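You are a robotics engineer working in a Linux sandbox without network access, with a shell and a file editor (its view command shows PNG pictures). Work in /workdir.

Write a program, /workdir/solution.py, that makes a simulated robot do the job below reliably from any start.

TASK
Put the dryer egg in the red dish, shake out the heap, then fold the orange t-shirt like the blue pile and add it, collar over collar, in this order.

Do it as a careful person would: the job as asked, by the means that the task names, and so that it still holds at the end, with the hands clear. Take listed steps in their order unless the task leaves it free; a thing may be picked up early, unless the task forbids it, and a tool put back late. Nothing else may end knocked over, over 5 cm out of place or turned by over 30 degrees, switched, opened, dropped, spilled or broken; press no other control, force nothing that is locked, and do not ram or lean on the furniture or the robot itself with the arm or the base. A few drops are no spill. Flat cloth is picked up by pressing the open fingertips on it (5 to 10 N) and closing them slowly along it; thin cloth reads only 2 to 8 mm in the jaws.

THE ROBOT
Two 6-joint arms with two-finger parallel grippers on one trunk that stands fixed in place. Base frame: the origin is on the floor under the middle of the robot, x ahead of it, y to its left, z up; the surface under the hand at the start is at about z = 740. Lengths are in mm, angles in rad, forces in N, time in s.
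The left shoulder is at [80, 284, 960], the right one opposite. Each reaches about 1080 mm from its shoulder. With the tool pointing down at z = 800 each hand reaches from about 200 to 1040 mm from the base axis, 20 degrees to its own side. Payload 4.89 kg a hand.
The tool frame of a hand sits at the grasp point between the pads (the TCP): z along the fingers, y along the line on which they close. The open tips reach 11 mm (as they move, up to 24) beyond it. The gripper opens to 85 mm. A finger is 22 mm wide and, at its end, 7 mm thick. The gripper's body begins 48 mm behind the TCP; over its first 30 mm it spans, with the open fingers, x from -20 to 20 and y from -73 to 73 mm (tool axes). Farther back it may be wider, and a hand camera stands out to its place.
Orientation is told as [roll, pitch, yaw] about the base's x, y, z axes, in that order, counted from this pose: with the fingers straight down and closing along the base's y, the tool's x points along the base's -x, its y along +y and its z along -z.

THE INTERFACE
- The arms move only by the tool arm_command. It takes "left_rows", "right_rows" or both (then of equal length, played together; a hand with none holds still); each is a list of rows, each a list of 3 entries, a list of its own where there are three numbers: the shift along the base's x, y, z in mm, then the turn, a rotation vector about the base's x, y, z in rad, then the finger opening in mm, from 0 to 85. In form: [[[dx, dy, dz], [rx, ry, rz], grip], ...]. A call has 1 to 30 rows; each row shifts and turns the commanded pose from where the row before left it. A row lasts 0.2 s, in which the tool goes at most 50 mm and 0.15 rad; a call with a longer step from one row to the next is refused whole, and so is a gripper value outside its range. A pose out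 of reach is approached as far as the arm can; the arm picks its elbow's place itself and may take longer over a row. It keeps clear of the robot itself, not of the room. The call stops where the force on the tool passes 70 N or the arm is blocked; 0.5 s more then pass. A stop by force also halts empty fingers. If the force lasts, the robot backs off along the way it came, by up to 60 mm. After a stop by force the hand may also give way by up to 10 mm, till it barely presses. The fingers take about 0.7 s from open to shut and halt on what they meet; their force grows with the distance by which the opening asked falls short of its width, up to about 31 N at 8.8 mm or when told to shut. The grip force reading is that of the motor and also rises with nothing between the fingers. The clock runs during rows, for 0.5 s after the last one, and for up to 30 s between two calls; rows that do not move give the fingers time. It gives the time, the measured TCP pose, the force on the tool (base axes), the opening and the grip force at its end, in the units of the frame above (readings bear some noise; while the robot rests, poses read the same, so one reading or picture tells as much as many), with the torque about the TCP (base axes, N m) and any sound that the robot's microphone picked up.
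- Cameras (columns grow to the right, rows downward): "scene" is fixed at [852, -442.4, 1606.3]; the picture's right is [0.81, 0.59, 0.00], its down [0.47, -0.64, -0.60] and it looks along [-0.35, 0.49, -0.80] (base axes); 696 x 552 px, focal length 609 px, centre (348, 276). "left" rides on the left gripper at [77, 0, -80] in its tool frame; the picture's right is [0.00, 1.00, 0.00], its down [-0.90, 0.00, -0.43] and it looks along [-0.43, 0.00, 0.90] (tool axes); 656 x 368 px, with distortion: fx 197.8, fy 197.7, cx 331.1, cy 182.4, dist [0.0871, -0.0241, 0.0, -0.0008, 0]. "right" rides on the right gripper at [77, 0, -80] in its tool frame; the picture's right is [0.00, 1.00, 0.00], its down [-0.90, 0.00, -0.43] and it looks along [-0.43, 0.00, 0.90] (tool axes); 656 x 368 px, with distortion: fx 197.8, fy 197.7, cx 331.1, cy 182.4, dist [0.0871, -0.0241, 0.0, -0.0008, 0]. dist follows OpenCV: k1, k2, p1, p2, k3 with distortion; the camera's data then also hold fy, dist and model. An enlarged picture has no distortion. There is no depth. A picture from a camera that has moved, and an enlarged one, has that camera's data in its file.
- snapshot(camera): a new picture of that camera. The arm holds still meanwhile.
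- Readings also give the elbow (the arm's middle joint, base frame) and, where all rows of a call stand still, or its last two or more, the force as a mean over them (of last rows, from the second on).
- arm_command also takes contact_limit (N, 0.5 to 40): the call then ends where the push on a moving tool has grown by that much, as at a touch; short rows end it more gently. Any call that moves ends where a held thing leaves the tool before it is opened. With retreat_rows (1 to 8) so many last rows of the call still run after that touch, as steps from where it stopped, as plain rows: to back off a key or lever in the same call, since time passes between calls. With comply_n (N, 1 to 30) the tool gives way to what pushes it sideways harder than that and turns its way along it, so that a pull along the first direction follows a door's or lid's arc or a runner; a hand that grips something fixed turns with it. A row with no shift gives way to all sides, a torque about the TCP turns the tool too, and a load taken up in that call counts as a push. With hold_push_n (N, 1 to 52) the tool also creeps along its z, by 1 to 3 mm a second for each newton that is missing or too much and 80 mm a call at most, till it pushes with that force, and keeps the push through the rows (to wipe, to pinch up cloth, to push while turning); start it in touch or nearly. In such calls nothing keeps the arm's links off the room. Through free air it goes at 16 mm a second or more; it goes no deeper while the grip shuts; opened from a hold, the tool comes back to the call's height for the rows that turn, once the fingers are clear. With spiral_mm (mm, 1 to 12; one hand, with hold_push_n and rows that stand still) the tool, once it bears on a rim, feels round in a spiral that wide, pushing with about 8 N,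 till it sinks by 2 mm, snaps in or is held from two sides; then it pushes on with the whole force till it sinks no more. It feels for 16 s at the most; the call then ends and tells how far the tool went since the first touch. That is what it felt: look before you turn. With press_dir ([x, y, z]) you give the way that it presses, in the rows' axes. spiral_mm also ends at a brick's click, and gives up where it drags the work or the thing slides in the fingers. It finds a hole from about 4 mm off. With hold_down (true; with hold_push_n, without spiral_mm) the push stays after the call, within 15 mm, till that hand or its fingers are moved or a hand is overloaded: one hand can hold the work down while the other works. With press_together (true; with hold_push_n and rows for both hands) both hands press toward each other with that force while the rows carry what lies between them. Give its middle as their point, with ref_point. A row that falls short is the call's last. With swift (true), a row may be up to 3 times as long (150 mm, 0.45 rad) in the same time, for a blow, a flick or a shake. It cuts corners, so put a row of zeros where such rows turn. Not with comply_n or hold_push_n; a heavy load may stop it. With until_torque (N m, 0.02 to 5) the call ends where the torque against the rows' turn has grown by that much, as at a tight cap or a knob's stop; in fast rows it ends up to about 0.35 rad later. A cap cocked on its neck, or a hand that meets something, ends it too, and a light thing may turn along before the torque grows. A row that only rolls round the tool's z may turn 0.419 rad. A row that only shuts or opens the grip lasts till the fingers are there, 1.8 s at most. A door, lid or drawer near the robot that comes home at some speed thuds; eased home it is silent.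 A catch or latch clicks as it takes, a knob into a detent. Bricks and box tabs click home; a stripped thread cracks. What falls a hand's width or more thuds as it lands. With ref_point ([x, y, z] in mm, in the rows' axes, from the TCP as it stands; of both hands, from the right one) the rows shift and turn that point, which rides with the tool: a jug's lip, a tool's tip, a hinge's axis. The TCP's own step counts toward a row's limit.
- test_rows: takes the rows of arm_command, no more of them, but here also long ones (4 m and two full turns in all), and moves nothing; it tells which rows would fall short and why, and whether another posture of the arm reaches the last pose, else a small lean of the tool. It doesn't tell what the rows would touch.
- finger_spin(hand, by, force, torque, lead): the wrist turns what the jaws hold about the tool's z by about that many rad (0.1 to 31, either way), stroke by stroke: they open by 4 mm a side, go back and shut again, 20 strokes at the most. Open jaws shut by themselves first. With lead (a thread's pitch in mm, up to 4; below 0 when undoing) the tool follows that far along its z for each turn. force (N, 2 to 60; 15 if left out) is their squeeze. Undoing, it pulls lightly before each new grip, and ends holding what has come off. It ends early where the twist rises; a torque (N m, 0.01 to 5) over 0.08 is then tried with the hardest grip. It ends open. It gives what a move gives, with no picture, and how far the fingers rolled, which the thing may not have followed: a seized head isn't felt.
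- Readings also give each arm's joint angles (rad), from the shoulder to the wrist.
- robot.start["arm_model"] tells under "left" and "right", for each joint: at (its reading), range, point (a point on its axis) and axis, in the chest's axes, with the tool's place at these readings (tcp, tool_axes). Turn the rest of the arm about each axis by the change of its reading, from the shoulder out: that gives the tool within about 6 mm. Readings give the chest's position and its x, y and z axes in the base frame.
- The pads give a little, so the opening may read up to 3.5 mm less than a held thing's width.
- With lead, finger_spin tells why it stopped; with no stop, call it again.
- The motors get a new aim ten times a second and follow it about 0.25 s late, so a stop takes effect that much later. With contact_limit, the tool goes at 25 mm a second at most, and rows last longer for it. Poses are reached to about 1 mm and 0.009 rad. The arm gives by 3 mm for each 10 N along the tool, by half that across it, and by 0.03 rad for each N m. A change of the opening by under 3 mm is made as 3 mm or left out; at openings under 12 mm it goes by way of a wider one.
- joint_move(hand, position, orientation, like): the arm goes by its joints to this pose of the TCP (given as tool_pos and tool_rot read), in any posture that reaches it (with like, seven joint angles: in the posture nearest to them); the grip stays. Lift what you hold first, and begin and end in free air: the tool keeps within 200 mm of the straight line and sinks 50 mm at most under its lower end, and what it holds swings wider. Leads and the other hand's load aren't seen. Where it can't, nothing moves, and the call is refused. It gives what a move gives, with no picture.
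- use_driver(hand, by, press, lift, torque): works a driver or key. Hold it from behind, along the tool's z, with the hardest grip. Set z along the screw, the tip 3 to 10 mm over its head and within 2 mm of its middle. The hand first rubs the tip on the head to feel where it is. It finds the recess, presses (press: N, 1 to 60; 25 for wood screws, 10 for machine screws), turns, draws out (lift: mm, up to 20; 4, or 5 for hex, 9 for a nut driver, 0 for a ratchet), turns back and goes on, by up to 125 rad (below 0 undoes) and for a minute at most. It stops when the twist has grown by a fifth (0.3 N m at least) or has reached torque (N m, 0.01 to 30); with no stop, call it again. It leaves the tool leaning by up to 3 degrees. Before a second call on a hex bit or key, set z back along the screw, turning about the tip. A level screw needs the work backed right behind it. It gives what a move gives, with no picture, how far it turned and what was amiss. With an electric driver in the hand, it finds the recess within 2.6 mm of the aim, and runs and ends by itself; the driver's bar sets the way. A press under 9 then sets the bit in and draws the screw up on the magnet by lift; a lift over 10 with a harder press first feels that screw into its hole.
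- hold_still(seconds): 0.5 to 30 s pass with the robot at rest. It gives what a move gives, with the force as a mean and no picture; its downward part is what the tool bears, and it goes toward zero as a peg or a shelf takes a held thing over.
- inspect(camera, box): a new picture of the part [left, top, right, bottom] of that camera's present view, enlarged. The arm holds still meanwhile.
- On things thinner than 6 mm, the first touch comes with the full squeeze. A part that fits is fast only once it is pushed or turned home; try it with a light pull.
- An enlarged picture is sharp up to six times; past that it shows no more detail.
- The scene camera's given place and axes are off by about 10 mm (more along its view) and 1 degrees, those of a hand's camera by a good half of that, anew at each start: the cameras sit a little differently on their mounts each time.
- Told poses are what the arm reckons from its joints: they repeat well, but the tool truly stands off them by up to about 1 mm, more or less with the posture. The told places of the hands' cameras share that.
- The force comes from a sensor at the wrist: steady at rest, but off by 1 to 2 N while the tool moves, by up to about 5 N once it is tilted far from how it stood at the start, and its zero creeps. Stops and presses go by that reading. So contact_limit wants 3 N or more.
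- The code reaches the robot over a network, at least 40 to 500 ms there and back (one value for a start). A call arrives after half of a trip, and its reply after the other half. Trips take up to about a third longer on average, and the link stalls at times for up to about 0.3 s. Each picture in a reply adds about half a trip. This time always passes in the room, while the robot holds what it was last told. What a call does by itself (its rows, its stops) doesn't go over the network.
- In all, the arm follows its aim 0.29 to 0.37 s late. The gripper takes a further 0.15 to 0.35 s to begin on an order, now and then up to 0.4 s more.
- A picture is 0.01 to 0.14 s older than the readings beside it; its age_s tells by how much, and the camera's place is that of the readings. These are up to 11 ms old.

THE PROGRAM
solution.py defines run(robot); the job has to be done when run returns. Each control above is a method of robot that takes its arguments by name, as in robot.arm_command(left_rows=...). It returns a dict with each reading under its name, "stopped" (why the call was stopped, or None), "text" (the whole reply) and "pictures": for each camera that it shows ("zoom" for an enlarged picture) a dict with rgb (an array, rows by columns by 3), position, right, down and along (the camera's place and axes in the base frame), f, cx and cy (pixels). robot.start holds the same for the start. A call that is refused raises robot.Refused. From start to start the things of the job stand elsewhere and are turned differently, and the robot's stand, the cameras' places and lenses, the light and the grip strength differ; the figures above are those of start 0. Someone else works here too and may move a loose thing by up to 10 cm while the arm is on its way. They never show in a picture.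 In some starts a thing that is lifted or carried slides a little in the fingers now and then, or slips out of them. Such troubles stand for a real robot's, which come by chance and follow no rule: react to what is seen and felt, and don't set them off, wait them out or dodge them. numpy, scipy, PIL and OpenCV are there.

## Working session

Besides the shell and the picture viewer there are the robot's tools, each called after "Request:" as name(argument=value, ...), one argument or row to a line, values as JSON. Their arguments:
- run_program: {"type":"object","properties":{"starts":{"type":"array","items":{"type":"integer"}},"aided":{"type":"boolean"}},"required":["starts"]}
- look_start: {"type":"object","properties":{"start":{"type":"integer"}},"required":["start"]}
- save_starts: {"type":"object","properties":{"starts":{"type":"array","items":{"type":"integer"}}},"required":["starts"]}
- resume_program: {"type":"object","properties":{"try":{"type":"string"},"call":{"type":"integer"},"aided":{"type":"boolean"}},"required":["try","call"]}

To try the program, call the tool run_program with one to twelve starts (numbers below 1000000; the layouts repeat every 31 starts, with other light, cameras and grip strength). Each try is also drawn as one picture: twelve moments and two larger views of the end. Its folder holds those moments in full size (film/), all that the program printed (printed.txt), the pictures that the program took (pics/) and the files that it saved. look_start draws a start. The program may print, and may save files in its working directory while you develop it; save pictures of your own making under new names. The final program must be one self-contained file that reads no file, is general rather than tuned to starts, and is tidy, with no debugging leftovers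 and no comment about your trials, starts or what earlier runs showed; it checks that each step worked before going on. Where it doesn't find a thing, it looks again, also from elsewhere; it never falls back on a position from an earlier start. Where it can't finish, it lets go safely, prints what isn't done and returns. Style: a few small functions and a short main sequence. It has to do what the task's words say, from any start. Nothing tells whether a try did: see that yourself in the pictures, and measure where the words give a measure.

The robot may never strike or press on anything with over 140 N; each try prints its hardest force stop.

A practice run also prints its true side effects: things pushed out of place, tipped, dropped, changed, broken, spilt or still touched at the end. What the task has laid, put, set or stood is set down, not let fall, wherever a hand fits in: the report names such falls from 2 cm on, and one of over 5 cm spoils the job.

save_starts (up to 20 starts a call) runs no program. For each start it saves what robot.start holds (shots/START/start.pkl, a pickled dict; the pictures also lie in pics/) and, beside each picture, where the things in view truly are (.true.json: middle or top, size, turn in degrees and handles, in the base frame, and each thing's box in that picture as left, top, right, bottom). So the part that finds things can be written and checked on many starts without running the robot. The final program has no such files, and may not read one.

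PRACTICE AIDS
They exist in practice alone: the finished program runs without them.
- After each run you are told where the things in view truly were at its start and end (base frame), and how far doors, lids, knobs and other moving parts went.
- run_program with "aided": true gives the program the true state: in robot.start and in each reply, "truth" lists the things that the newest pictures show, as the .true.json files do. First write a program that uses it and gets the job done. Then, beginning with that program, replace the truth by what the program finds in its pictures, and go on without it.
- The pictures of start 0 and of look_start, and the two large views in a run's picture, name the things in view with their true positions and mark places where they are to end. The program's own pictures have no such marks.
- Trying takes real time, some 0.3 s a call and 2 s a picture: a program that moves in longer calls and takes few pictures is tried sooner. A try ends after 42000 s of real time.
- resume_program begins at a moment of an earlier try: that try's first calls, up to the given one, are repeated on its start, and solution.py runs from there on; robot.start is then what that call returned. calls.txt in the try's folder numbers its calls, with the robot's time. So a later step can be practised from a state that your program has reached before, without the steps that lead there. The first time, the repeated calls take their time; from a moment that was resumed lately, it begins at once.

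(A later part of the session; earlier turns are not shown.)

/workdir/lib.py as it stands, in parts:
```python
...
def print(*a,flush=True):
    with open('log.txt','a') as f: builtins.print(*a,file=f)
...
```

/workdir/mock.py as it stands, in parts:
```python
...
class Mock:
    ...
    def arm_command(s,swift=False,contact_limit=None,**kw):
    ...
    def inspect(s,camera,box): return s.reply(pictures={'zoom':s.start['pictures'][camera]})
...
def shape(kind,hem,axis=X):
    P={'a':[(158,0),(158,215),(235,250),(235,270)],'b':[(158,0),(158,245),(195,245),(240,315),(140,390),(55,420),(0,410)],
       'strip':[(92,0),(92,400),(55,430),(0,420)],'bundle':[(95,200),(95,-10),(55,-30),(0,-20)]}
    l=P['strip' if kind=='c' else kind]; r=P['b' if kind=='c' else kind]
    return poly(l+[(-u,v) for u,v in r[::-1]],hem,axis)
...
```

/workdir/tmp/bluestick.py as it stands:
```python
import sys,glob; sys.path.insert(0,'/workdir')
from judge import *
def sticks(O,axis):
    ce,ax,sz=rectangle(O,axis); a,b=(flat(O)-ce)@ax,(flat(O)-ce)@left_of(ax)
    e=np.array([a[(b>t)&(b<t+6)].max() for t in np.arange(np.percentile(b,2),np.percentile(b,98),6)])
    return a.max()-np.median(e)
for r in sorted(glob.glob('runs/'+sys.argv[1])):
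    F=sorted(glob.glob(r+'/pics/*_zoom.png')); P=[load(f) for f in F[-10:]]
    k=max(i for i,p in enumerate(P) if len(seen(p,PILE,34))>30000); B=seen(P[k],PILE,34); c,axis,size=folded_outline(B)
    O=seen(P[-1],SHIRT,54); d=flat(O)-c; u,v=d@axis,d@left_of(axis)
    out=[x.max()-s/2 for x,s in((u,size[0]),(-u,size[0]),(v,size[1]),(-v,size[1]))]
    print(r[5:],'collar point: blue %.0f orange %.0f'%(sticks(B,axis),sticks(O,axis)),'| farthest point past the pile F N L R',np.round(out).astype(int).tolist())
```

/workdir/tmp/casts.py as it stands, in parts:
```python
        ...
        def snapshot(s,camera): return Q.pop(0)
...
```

View /workdir/tmp/v635.png

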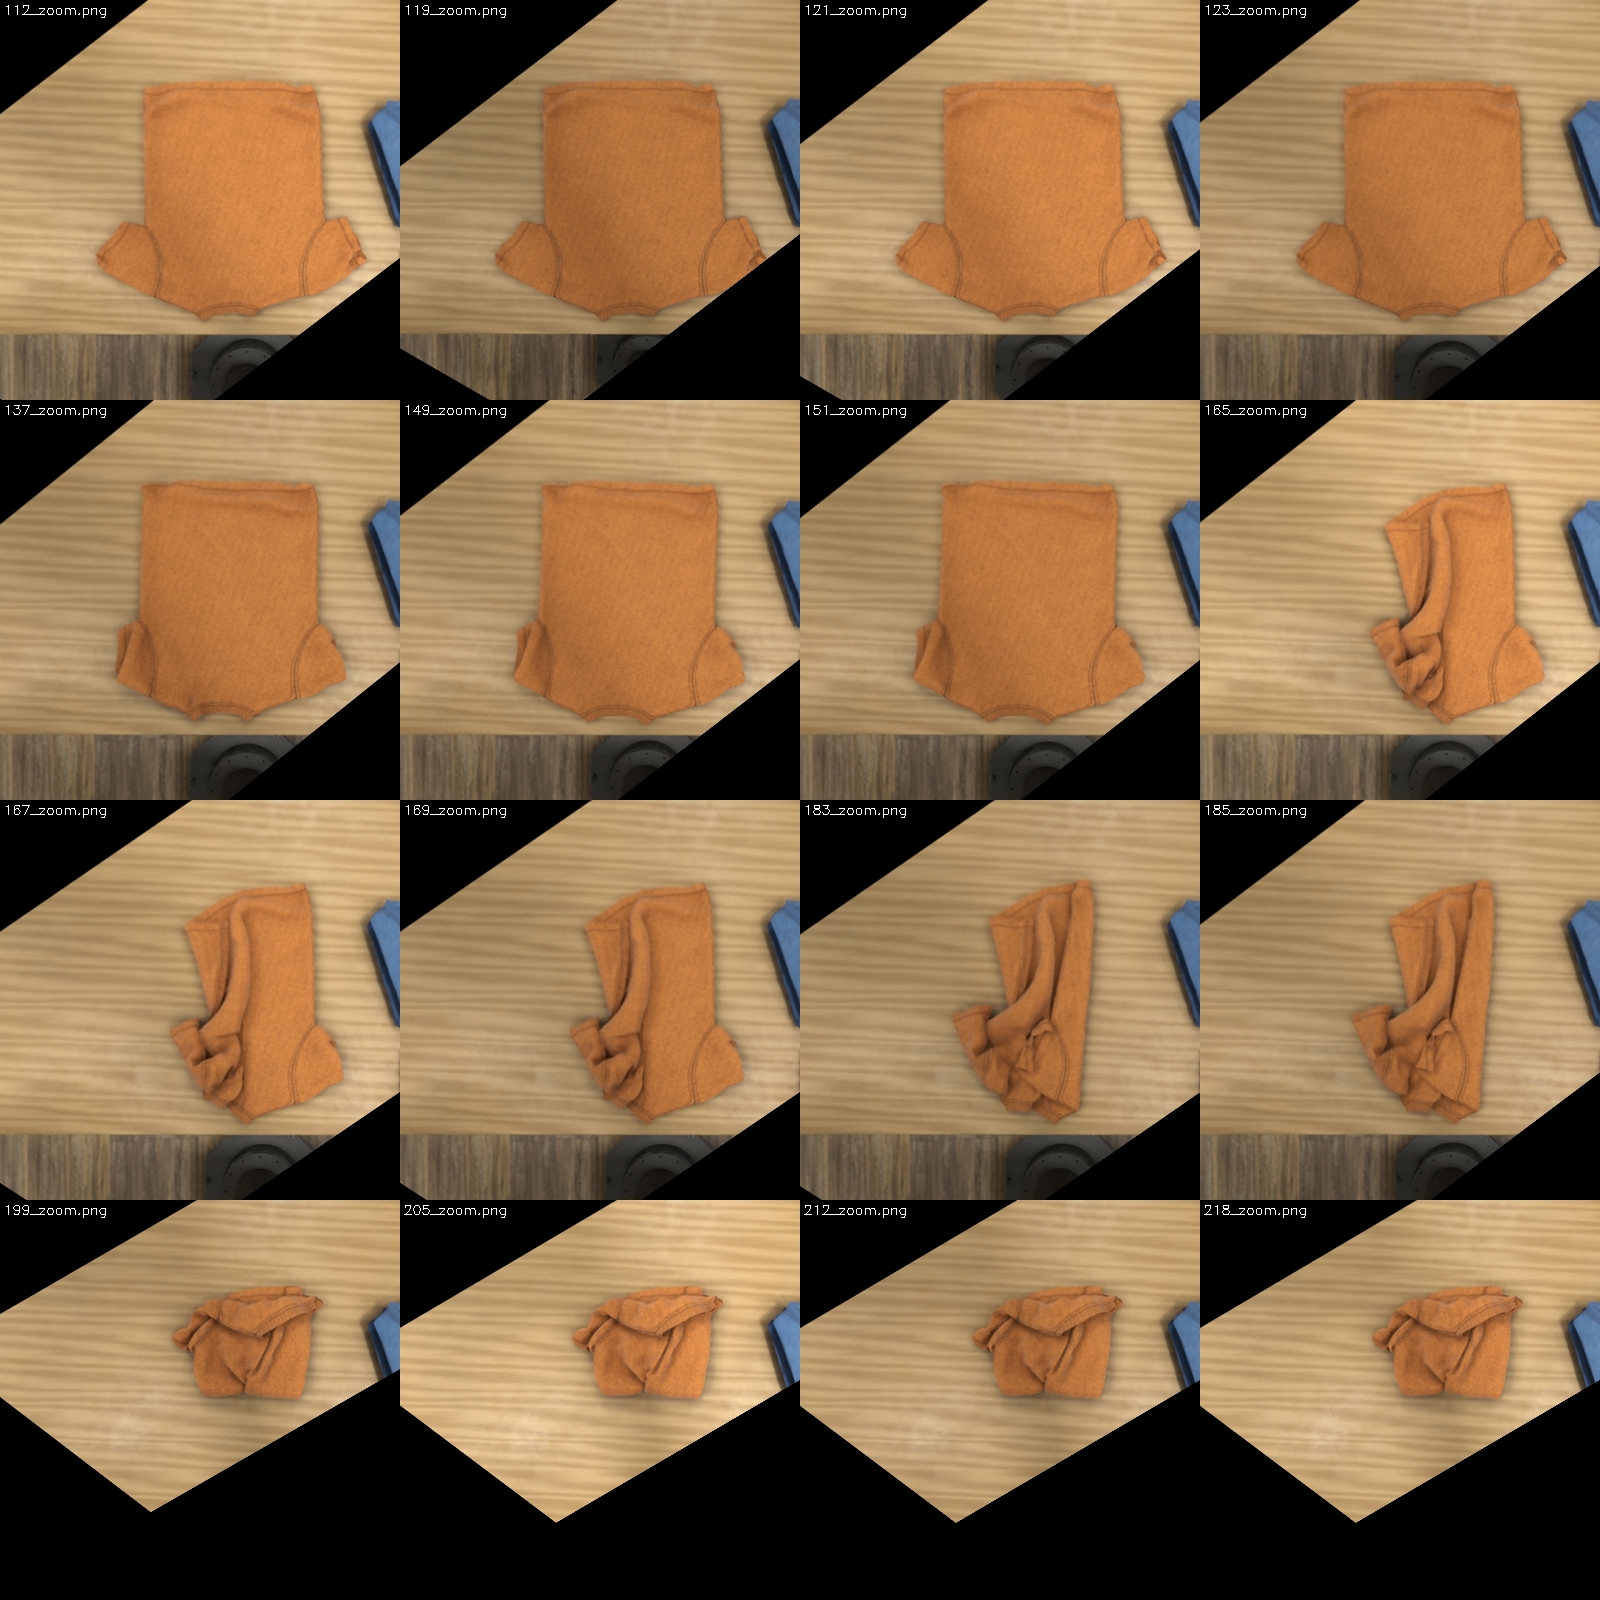

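View /workdir/runs/089_start635/film.png

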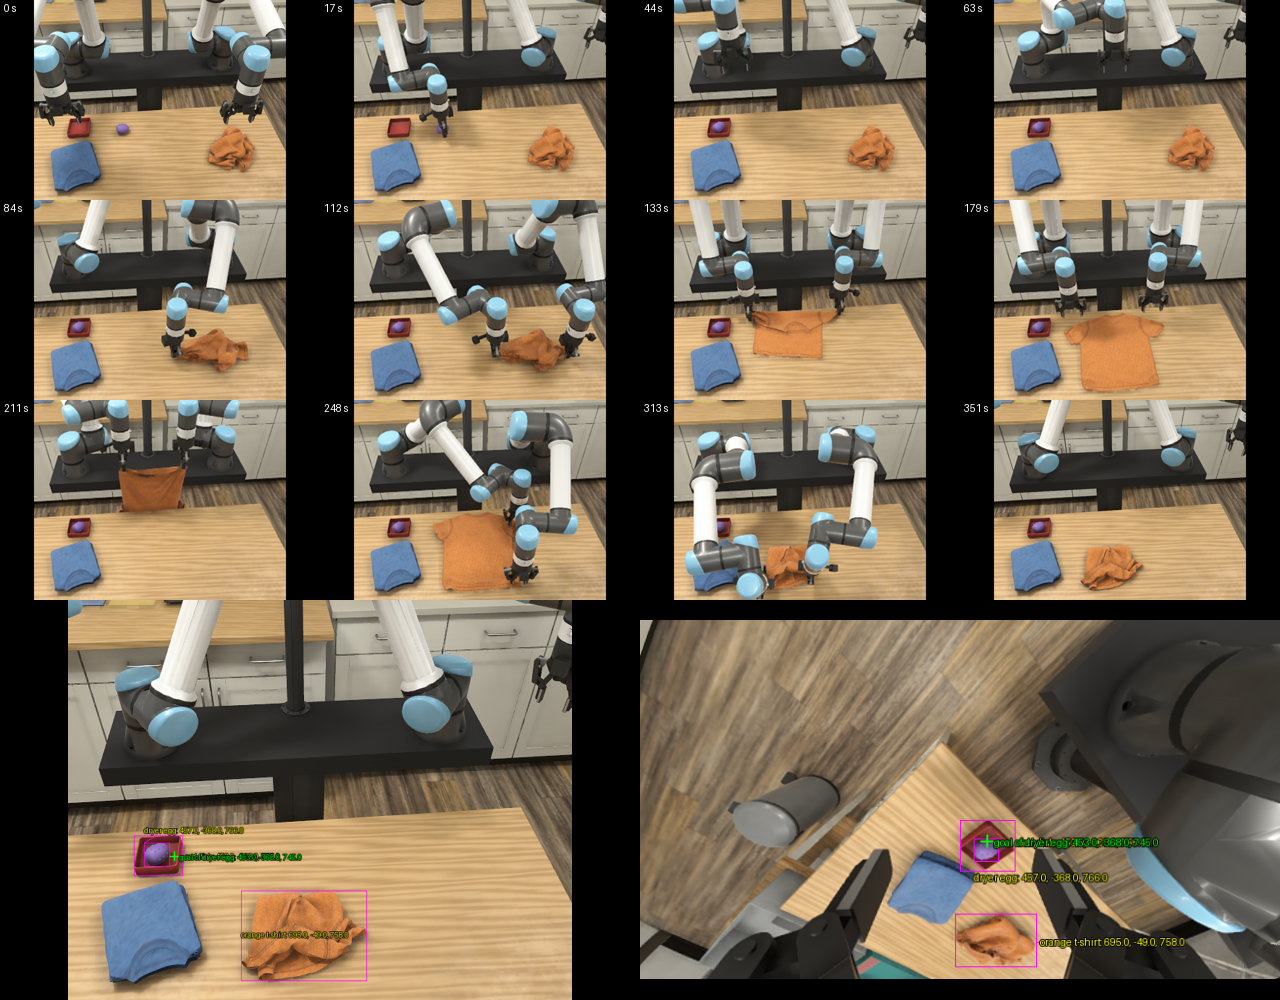

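View /workdir/tmp/v.png

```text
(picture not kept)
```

```bash
cd /workdir && sed -n 112,150p runs/089_start635/calls.txt; ls runs/089_start635; python judge.py '089_start634,089_start63[6-9],089_start64*,089_start714' 300 6 b; for p in '089_start63[46789]' '089_start64*' '089_start714'; do python tmp/bluestick.py "$p"; done
```

```text
112 227.1 s arm_command
113 228.4 s arm_command
114 229.5 s arm_command
115 230.6 s arm_command
116 231.7 s arm_command
117 233.2 s arm_command
118 234.5 s arm_command
119 237.9 s arm_command
120 238.1 s inspect
121 239.6 s arm_command
122 239.8 s inspect
123 244.0 s arm_command
124 245.5 s arm_command
125 246.8 s arm_command
126 247.9 s arm_command
127 249.0 s arm_command
128 250.7 s arm_command
129 253.3 s arm_command
130 256.2 s arm_command
131 258.8 s arm_command
132 260.2 s arm_command
133 264.7 s arm_command
134 264.9 s inspect
135 267.5 s arm_command
136 267.8 s inspect
137 269.4 s arm_command
138 269.6 s inspect
139 274.6 s arm_command
140 276.1 s arm_command
141 277.4 s arm_command
142 278.5 s arm_command
143 279.5 s arm_command
144 281.4 s arm_command
145 284.5 s arm_command
146 286.4 s arm_command
147 288.2 s arm_command
148 289.5 s arm_command
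149 295.0 s arm_command
150 295.1 s inspect
calls.txt
film
film.png
pics
printed.txt
solution.py
089_start634 pile 220x179 -14x+4 -1d fill 0.91 F-14 N-9 L-1 R+1 stick [11, 2, 1, 4] 
089_start636 pile 213x173 -12x-6 +0d fill 0.90 F-8 N-10 L-4 R-6 stick [9, 2, 3, 6] 
089_start637 pile 223x182 +1x-10 -1d fill 0.89 F-1 N-8 L+0 R-12 stick [15, 3, 1, 2] 
089_start638 pile 223x182 -5x+10 +1d fill 0.86 F-2 N-9 L+7 R-3 stick [18, 2, 5, 2] 
089_start639 pile 219x178 -2x+4 -1d fill 0.87 F-7 N-5 L+4 R-2 stick [15, 5, 5, 1] spread: the collar is pleated or tucked under
089_start640 pile 223x182 -2x-5 +1d fill 0.93 F-7 N-1 L-16 R+9 stick [10, 1, 1, 1] 
089_start641 pile 218x177 -7x-4 -0d fill 0.91 F-9 N-6 L+2 R-8 stick [10, 3, 0, 2] 
089_start642 pile 220x179 -12x+9 +2d fill 0.89 F-11 N-5 L-1 R+5 stick [9, 1, 1, 9] 
089_start643 pile 218x179 -8x+10 +1d fill 0.88 F-5 N-9 L+9 R-5 stick [8, 4, 3, 7] 
089_start644 pile 226x184 -6x+6 +3d fill 0.90 F-7 N-2 L+2 R+2 stick [10, 1, 2, 5] spread: the collar is pleated or tucked under
089_start714 pile 225x181 -2x+2 -1d fill 0.83 F-4 N-9 L-9 R+8 stick [18, 6, 1, 6] 
089_start634 collar point: blue 8 orange 10 | farthest point past the pile F N L R [-8, -7, 1, 5]
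089_start636 collar point: blue 8 orange 9 | farthest point past the pile F N L R [-4, -9, -2, -4]
089_start637 collar point: blue 9 orange 15 | farthest point past the pile F N L R [5, -7, 2, -10]
089_start638 collar point: blue 9 orange 19 | farthest point past the pile F N L R [5, -7, 9, 0]
089_start639 collar point: blue 9 orange 14 | farthest point past the pile F N L R [-1, -3, 7, 0]
089_start640 collar point: blue 9 orange 10 | farthest point past the pile F N L R [-3, 0, -14, 10]
089_start641 collar point: blue 9 orange 11 | farthest point past the pile F N L R [-3, -5, 3, -7]
089_start642 collar point: blue 8 orange 7 | farthest point past the pile F N L R [-5, -3, 0, 8]
089_start643 collar point: blue 8 orange 9 | farthest point past the pile F N L R [0, -7, 10, -1]
089_start644 collar point: blue 9 orange 11 | farthest point past the pile F N L R [-1, 1, 4, 4]
089_start714 collar point: blue 8 orange 20 | farthest point past the pile F N L R [3, -7, -8, 11]
```

View /workdir/tmp/v.png

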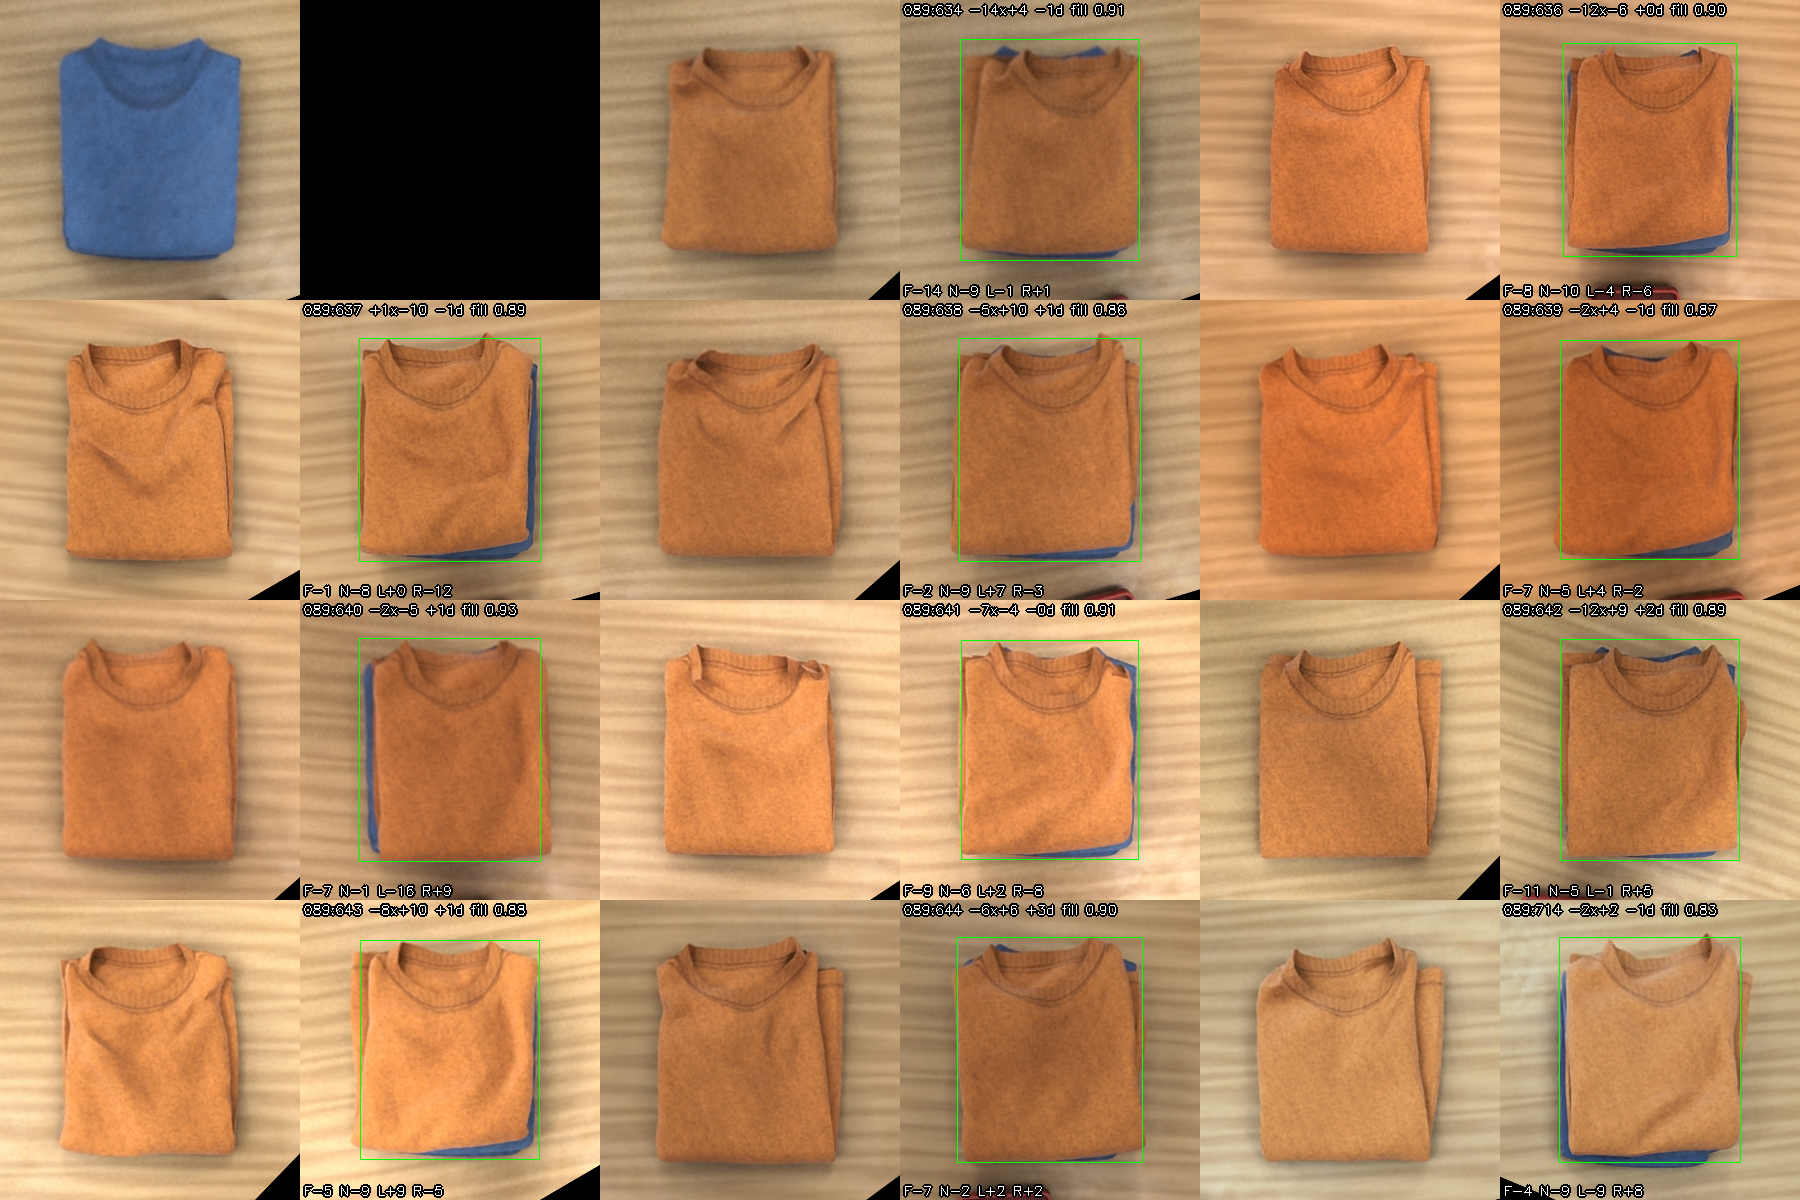

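View /workdir/runs/089_start635/film/09_248s.png

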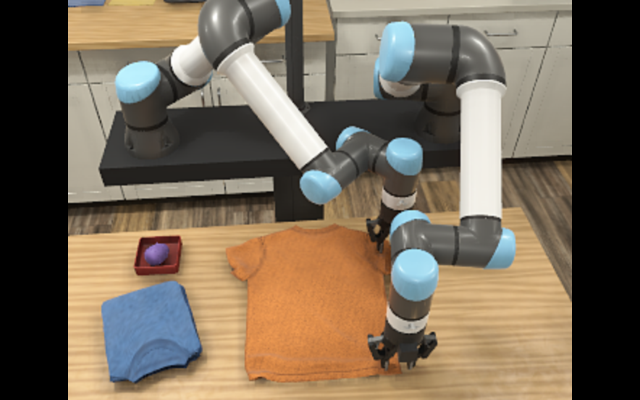

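```bash
cd /workdir && cat > solution.py <<'E'
import numpy as np
def run(robot):
    s = robot.start
    print(s["text"][:1500])
    for cam in ("scene", "right", "left"):
        robot.snapshot(camera=cam)
    robot.inspect(camera="scene", box=[250, 200, 560, 500])
E
```

```text
(no output)
```

Request:
resume_program(
  try="089_start635",
  call=132,
)

```text
start 635: the program ran to its end; ended at 262 s after 4 calls; force stops 0; side effects: child tee is still touched; picture: runs/090_start635/film.png
truly, at the start (base frame, mm): dryer egg middle [484.0, -159.0, 761.0], turned -177.0 degrees; egg dish top [453.0, -368.0, 745.0], turned -91.0 degrees; orange t-shirt middle [650.0, 326.0, 770.0], its own corners (two of the hem, then the upper outer ends) [[616.0, 323.0, 748.0], [639.0, 310.0, 741.0], [685.0, 228.0, 741.0], [648.0, 430.0, 742.0]], the middle of its top edge [696.0, 332.0, 742.0], 21% lying open; folded blue t-shirt middle [673.0, -361.0, 771.0], turned -73.0 degrees; folded blue t-shirt middle [671.0, -353.0, 750.0], turned -76.0 degrees; red dish middle [453.0, -368.0, 755.0], turned -91.0 degrees
truly, at the end (base frame, mm): dryer egg middle [457.0, -368.0, 766.0], turned -139.0 degrees; egg dish top [453.0, -368.0, 745.0], turned -91.0 degrees; orange t-shirt middle [581.0, -22.0, 749.0], its own corners (two of the hem, then the upper outer ends) [[804.0, 22.0, 755.0], [801.0, -148.0, 749.0], [462.0, -200.0, 741.0], [449.0, 27.0, 828.0]], the middle of its top edge [387.0, 8.0, 742.0], 72% lying open; red dish middle [453.0, -368.0, 755.0], turned -91.0 degrees; folded blue t-shirt middle [673.0, -361.0, 771.0], turned -73.0 degrees; folded blue t-shirt middle [671.0, -353.0, 750.0], turned -76.0 degrees
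clock: 260.2
left_tool_pos: [782.4, 4.7, 841.4]
left_tool_rot: [0.482, -0.002, -0.064]
left_force: [0.2, -0.4, 0.5]
left_moment: [0.03, 0.05, 0.01]
left_gripper_width: 40.0
left_finger_force: 0.0
left_joint angles: [0.483, 1.171, 0.0, 0.525, 1.487, 2.009, 0.466]
left_elbow: [402.9, 232.0, 1125.0]
right_tool_pos: [468.3, -5.1, 840.6]
right_tool_rot: [0.499, 0.002, -0.061]
right_force: [-0.3, 0.0, -1.2]
right_moment: [0.08, -0.05, 0.04]
right_gripper_width: 40.0
right_finger_force: 0.1
right_joint angles: [0.368, 0.389, 0.0, 2.145, 2.758, 1.119, 0.482]
right_elbow: [208.1, -355.2, 1353.0]
left joints allow a turn about the tool's z of: [3.491, -2.443]
right joints allow a turn about the tool's z of: [2.443, -3.491]
chest position: [0.0, 0.1, 960.0]
chest axes: [[1.0, 0.0, 0.0001], [0.0, 1.0, 0.0], [-0.0001, 0.0, 1.0]]
```

```bash
cd /workdir && cp solution.py tmp/peek_driver.py && cp core.py solution.py && r=$(ls -d runs/090_*) && ls $r/pics && python - <<'E'
import glob,cv2,numpy as np
F=sorted(glob.glob('runs/090_*/pics/*.png'))[-4:]
I=[cv2.imread(f) for f in F]; print(F,[i.shape for i in I])
I=[cv2.resize(i,(800,int(800*i.shape[0]/i.shape[1]))) for i in I]
H=max(i.shape[0] for i in I); I=[np.pad(i,((0,H-i.shape[0]),(0,0),(0,0))) for i in I]
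cv2.imwrite('tmp/v.png',np.vstack([np.hstack([I[0],I[3]]),np.hstack([I[1],I[2]])[:460]]))
E
```

```text
164_scene.json
164_scene.png
165_right.json
165_right.png
166_left.json
166_left.png
167_zoom.json
167_zoom.png
['runs/090_start635/pics/164_scene.png', 'runs/090_start635/pics/165_right.png', 'runs/090_start635/pics/166_left.png', 'runs/090_start635/pics/167_zoom.png'] [(552, 696, 3), (368, 656, 3), (368, 656, 3), (552, 696, 3)]
```

View /workdir/tmp/v.png

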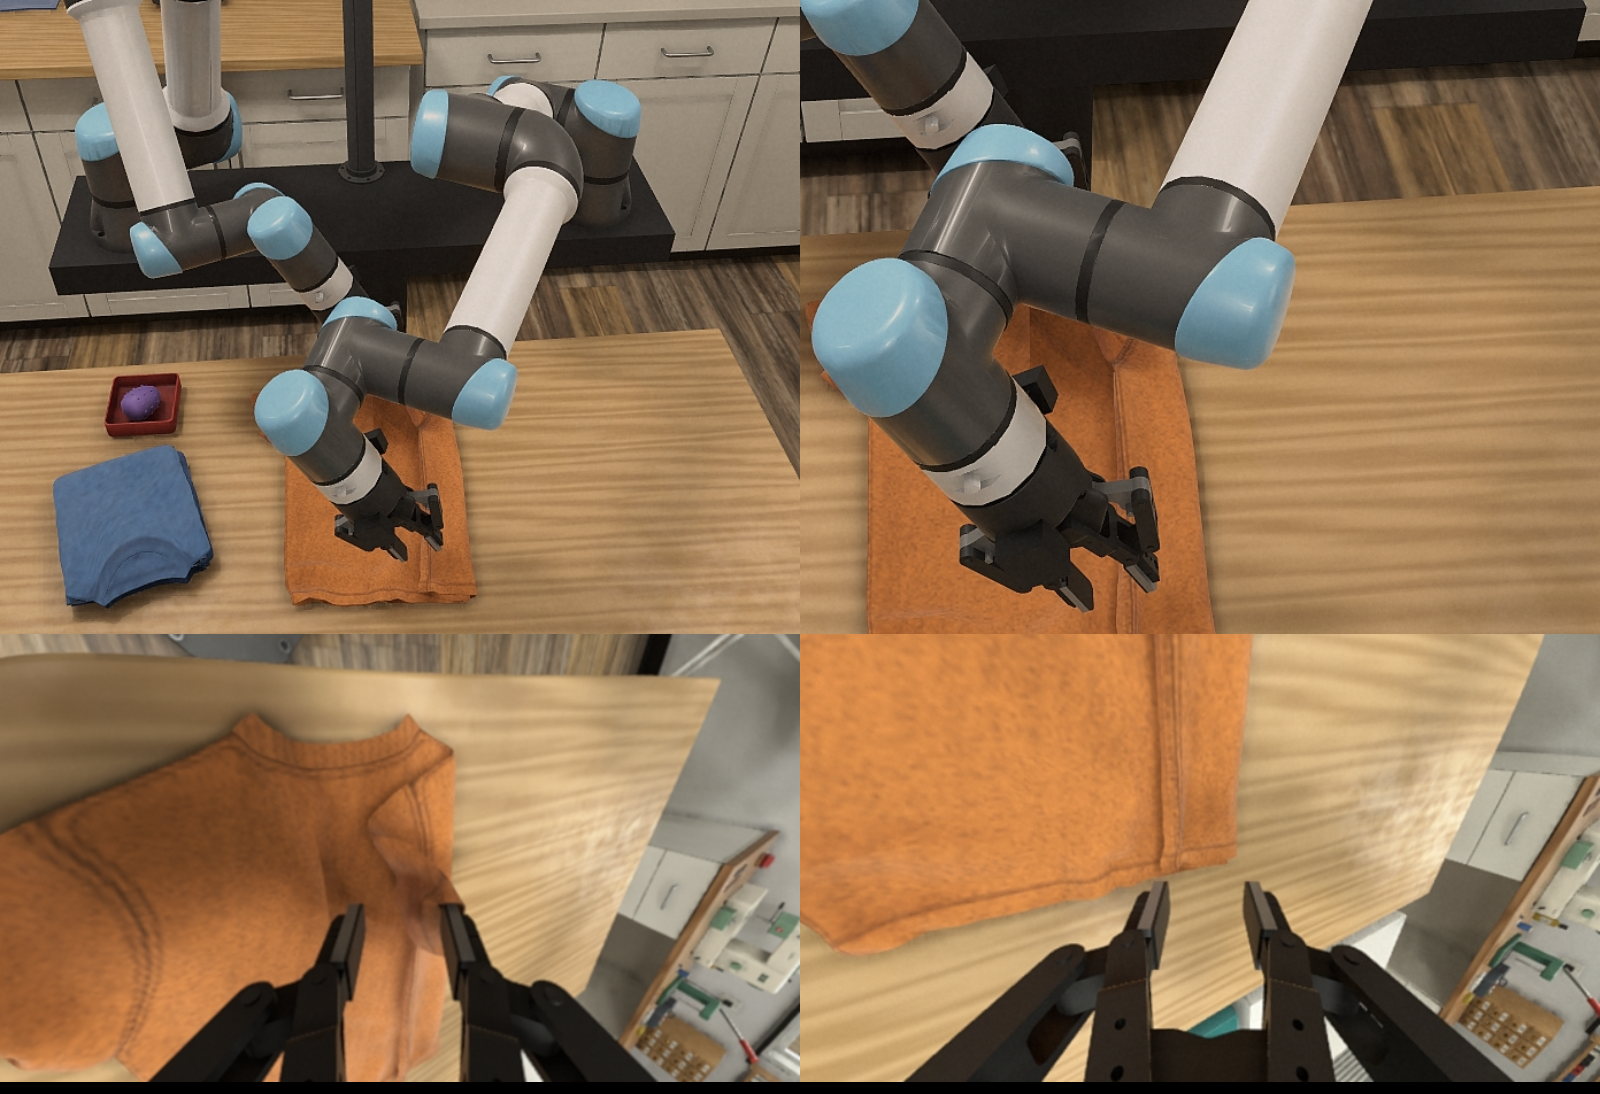

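```bash
cd /workdir && cat > tmp/shed_driver.py <<'E'
import numpy as np
def run(robot):
    def show(r, name):
        print(name, r["right_tool_pos"], r["right_tool_rot"], r["right_force"], r["left_force"])
        robot.inspect(camera="right", box=[270, 130, 460, 300])
    show(robot.start, "begin")
    for k in range(2):
        r = robot.arm_command(right_rows=[[[0, 3, 0], [-0.125, 0, 0], 40]] * 2, left_rows=[[[0, 3, 0], [-0.125, 0, 0], 40]] * 2)
        show(r, f"roll {k}")
    for k in range(3):
        r = robot.arm_command(right_rows=[[[0, 0, 15], [0, 0, 0], 40]], left_rows=[[[0, 0, 15], [0, 0, 0], 40]])
        show(r, f"rise {k}")
E
cp tmp/shed_driver.py solution.py
cat > tmp/sheet.py <<'E'
import glob,cv2,numpy as np,sys
F=sorted(glob.glob(f'runs/{sys.argv[1]}_*/pics/*_zoom.png'))[-int(sys.argv[2]):]
I=[cv2.resize(cv2.imread(f),(500,447)) for f in F]
while len(I)%3: I.append(I[0]*0)
cv2.imwrite('tmp/v.png',np.vstack([np.hstack(I[i:i+3]) for i in range(0,len(I),3)]))
E
```

```text
(no output)
```

Request:
resume_program(
  try="089_start635",
  call=132,
)

```text
start 635: the program ran to its end; ended at 269 s after 11 calls; force stops 0; side effects: child tee is still touched; picture: runs/091_start635/film.png
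truly, at the start (base frame, mm): dryer egg middle [484.0, -159.0, 761.0], turned -177.0 degrees; egg dish top [453.0, -368.0, 745.0], turned -91.0 degrees; orange t-shirt middle [650.0, 326.0, 770.0], its own corners (two of the hem, then the upper outer ends) [[616.0, 323.0, 748.0], [639.0, 310.0, 741.0], [685.0, 228.0, 741.0], [648.0, 430.0, 742.0]], the middle of its top edge [696.0, 332.0, 742.0], 21% lying open; folded blue t-shirt middle [673.0, -361.0, 771.0], turned -73.0 degrees; folded blue t-shirt middle [671.0, -353.0, 750.0], turned -76.0 degrees; red dish middle [453.0, -368.0, 755.0], turned -91.0 degrees
truly, at the end (base frame, mm): dryer egg middle [457.0, -368.0, 766.0], turned -139.0 degrees; egg dish top [453.0, -368.0, 745.0], turned -91.0 degrees; orange t-shirt middle [580.0, -20.0, 753.0], its own corners (two of the hem, then the upper outer ends) [[802.0, 24.0, 754.0], [801.0, -148.0, 749.0], [462.0, -200.0, 741.0], [448.0, 31.0, 859.0]], the middle of its top edge [387.0, 8.0, 742.0], 72% lying open; red dish middle [453.0, -368.0, 755.0], turned -91.0 degrees; folded blue t-shirt middle [673.0, -361.0, 771.0], turned -73.0 degrees; folded blue t-shirt middle [671.0, -353.0, 750.0], turned -76.0 degrees
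begin [468.3, -5.1, 840.6] [0.499, 0.002, -0.061] [-0.3, 0.0, -1.2] [0.2, -0.4, 0.5]
roll 0 [468.1, 0.2, 840.6] [0.248, -0.012, -0.058] [-0.1, 0.1, -0.8] [0.4, -0.4, 0.0]
roll 1 [467.8, 6.3, 841.0] [0.001, -0.026, -0.056] [-0.5, -0.4, -0.1] [0.1, -0.4, -0.5]
rise 0 [468.2, 5.9, 855.8] [0.003, -0.026, -0.056] [-0.4, -0.3, -0.3] [-0.1, -0.5, -0.3]
rise 1 [468.1, 5.8, 870.6] [0.003, -0.026, -0.056] [-0.6, -0.3, -0.2] [-0.2, -0.8, -0.5]
rise 2 [468.1, 5.8, 886.0] [0.003, -0.026, -0.056] [-0.9, -0.3, -0.6] [0.2, -0.4, -0.6]
```

```bash
cd /workdir && cp core.py solution.py && ls runs | tail -2 && python tmp/sheet.py 091 6
```

```text
090_start635
091_start635
```

View /workdir/tmp/v.png

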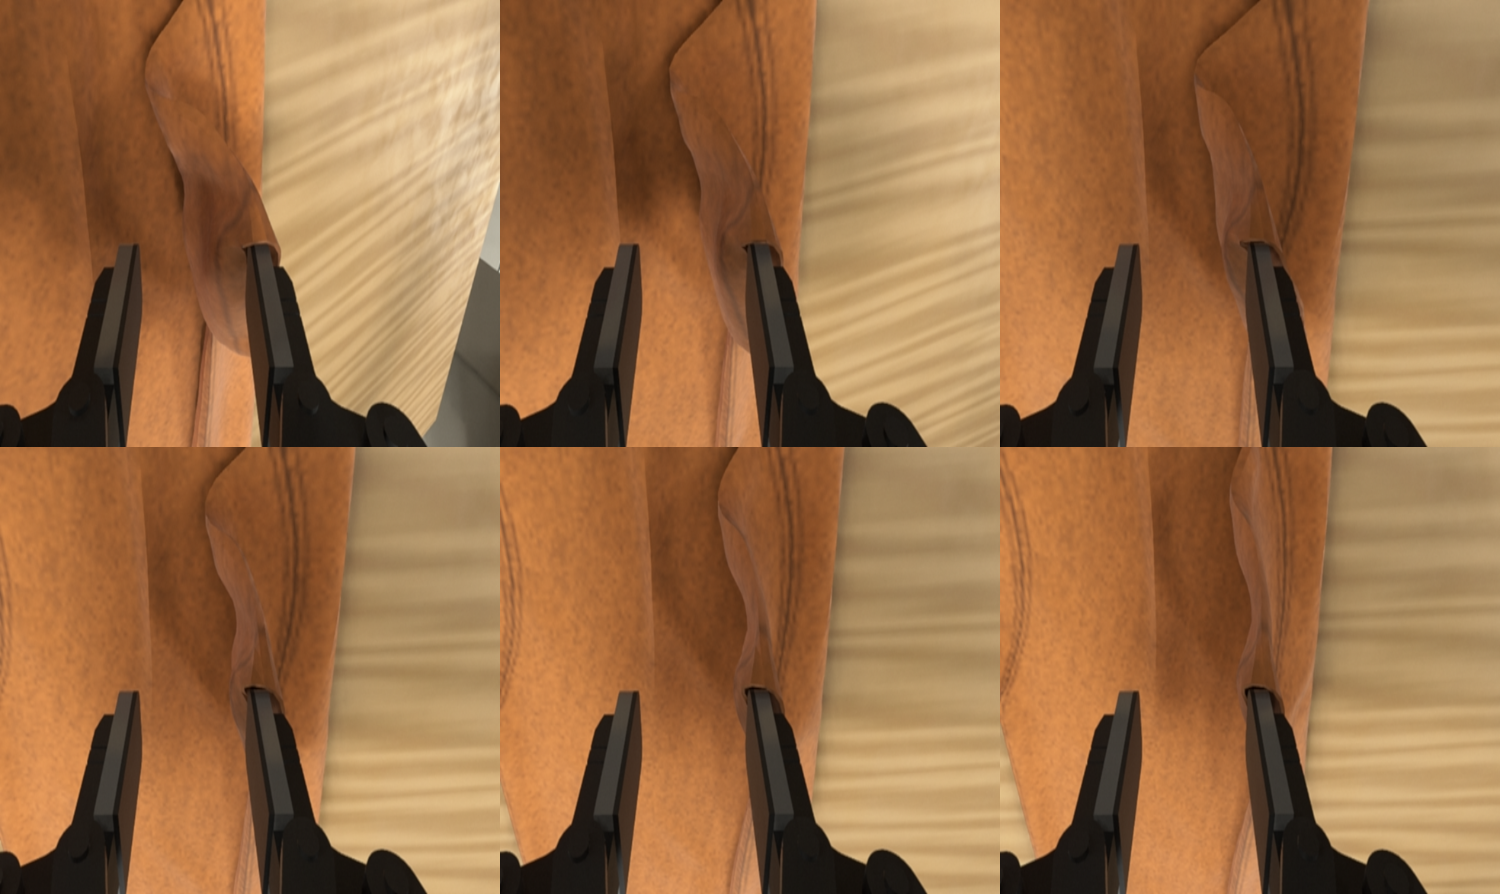

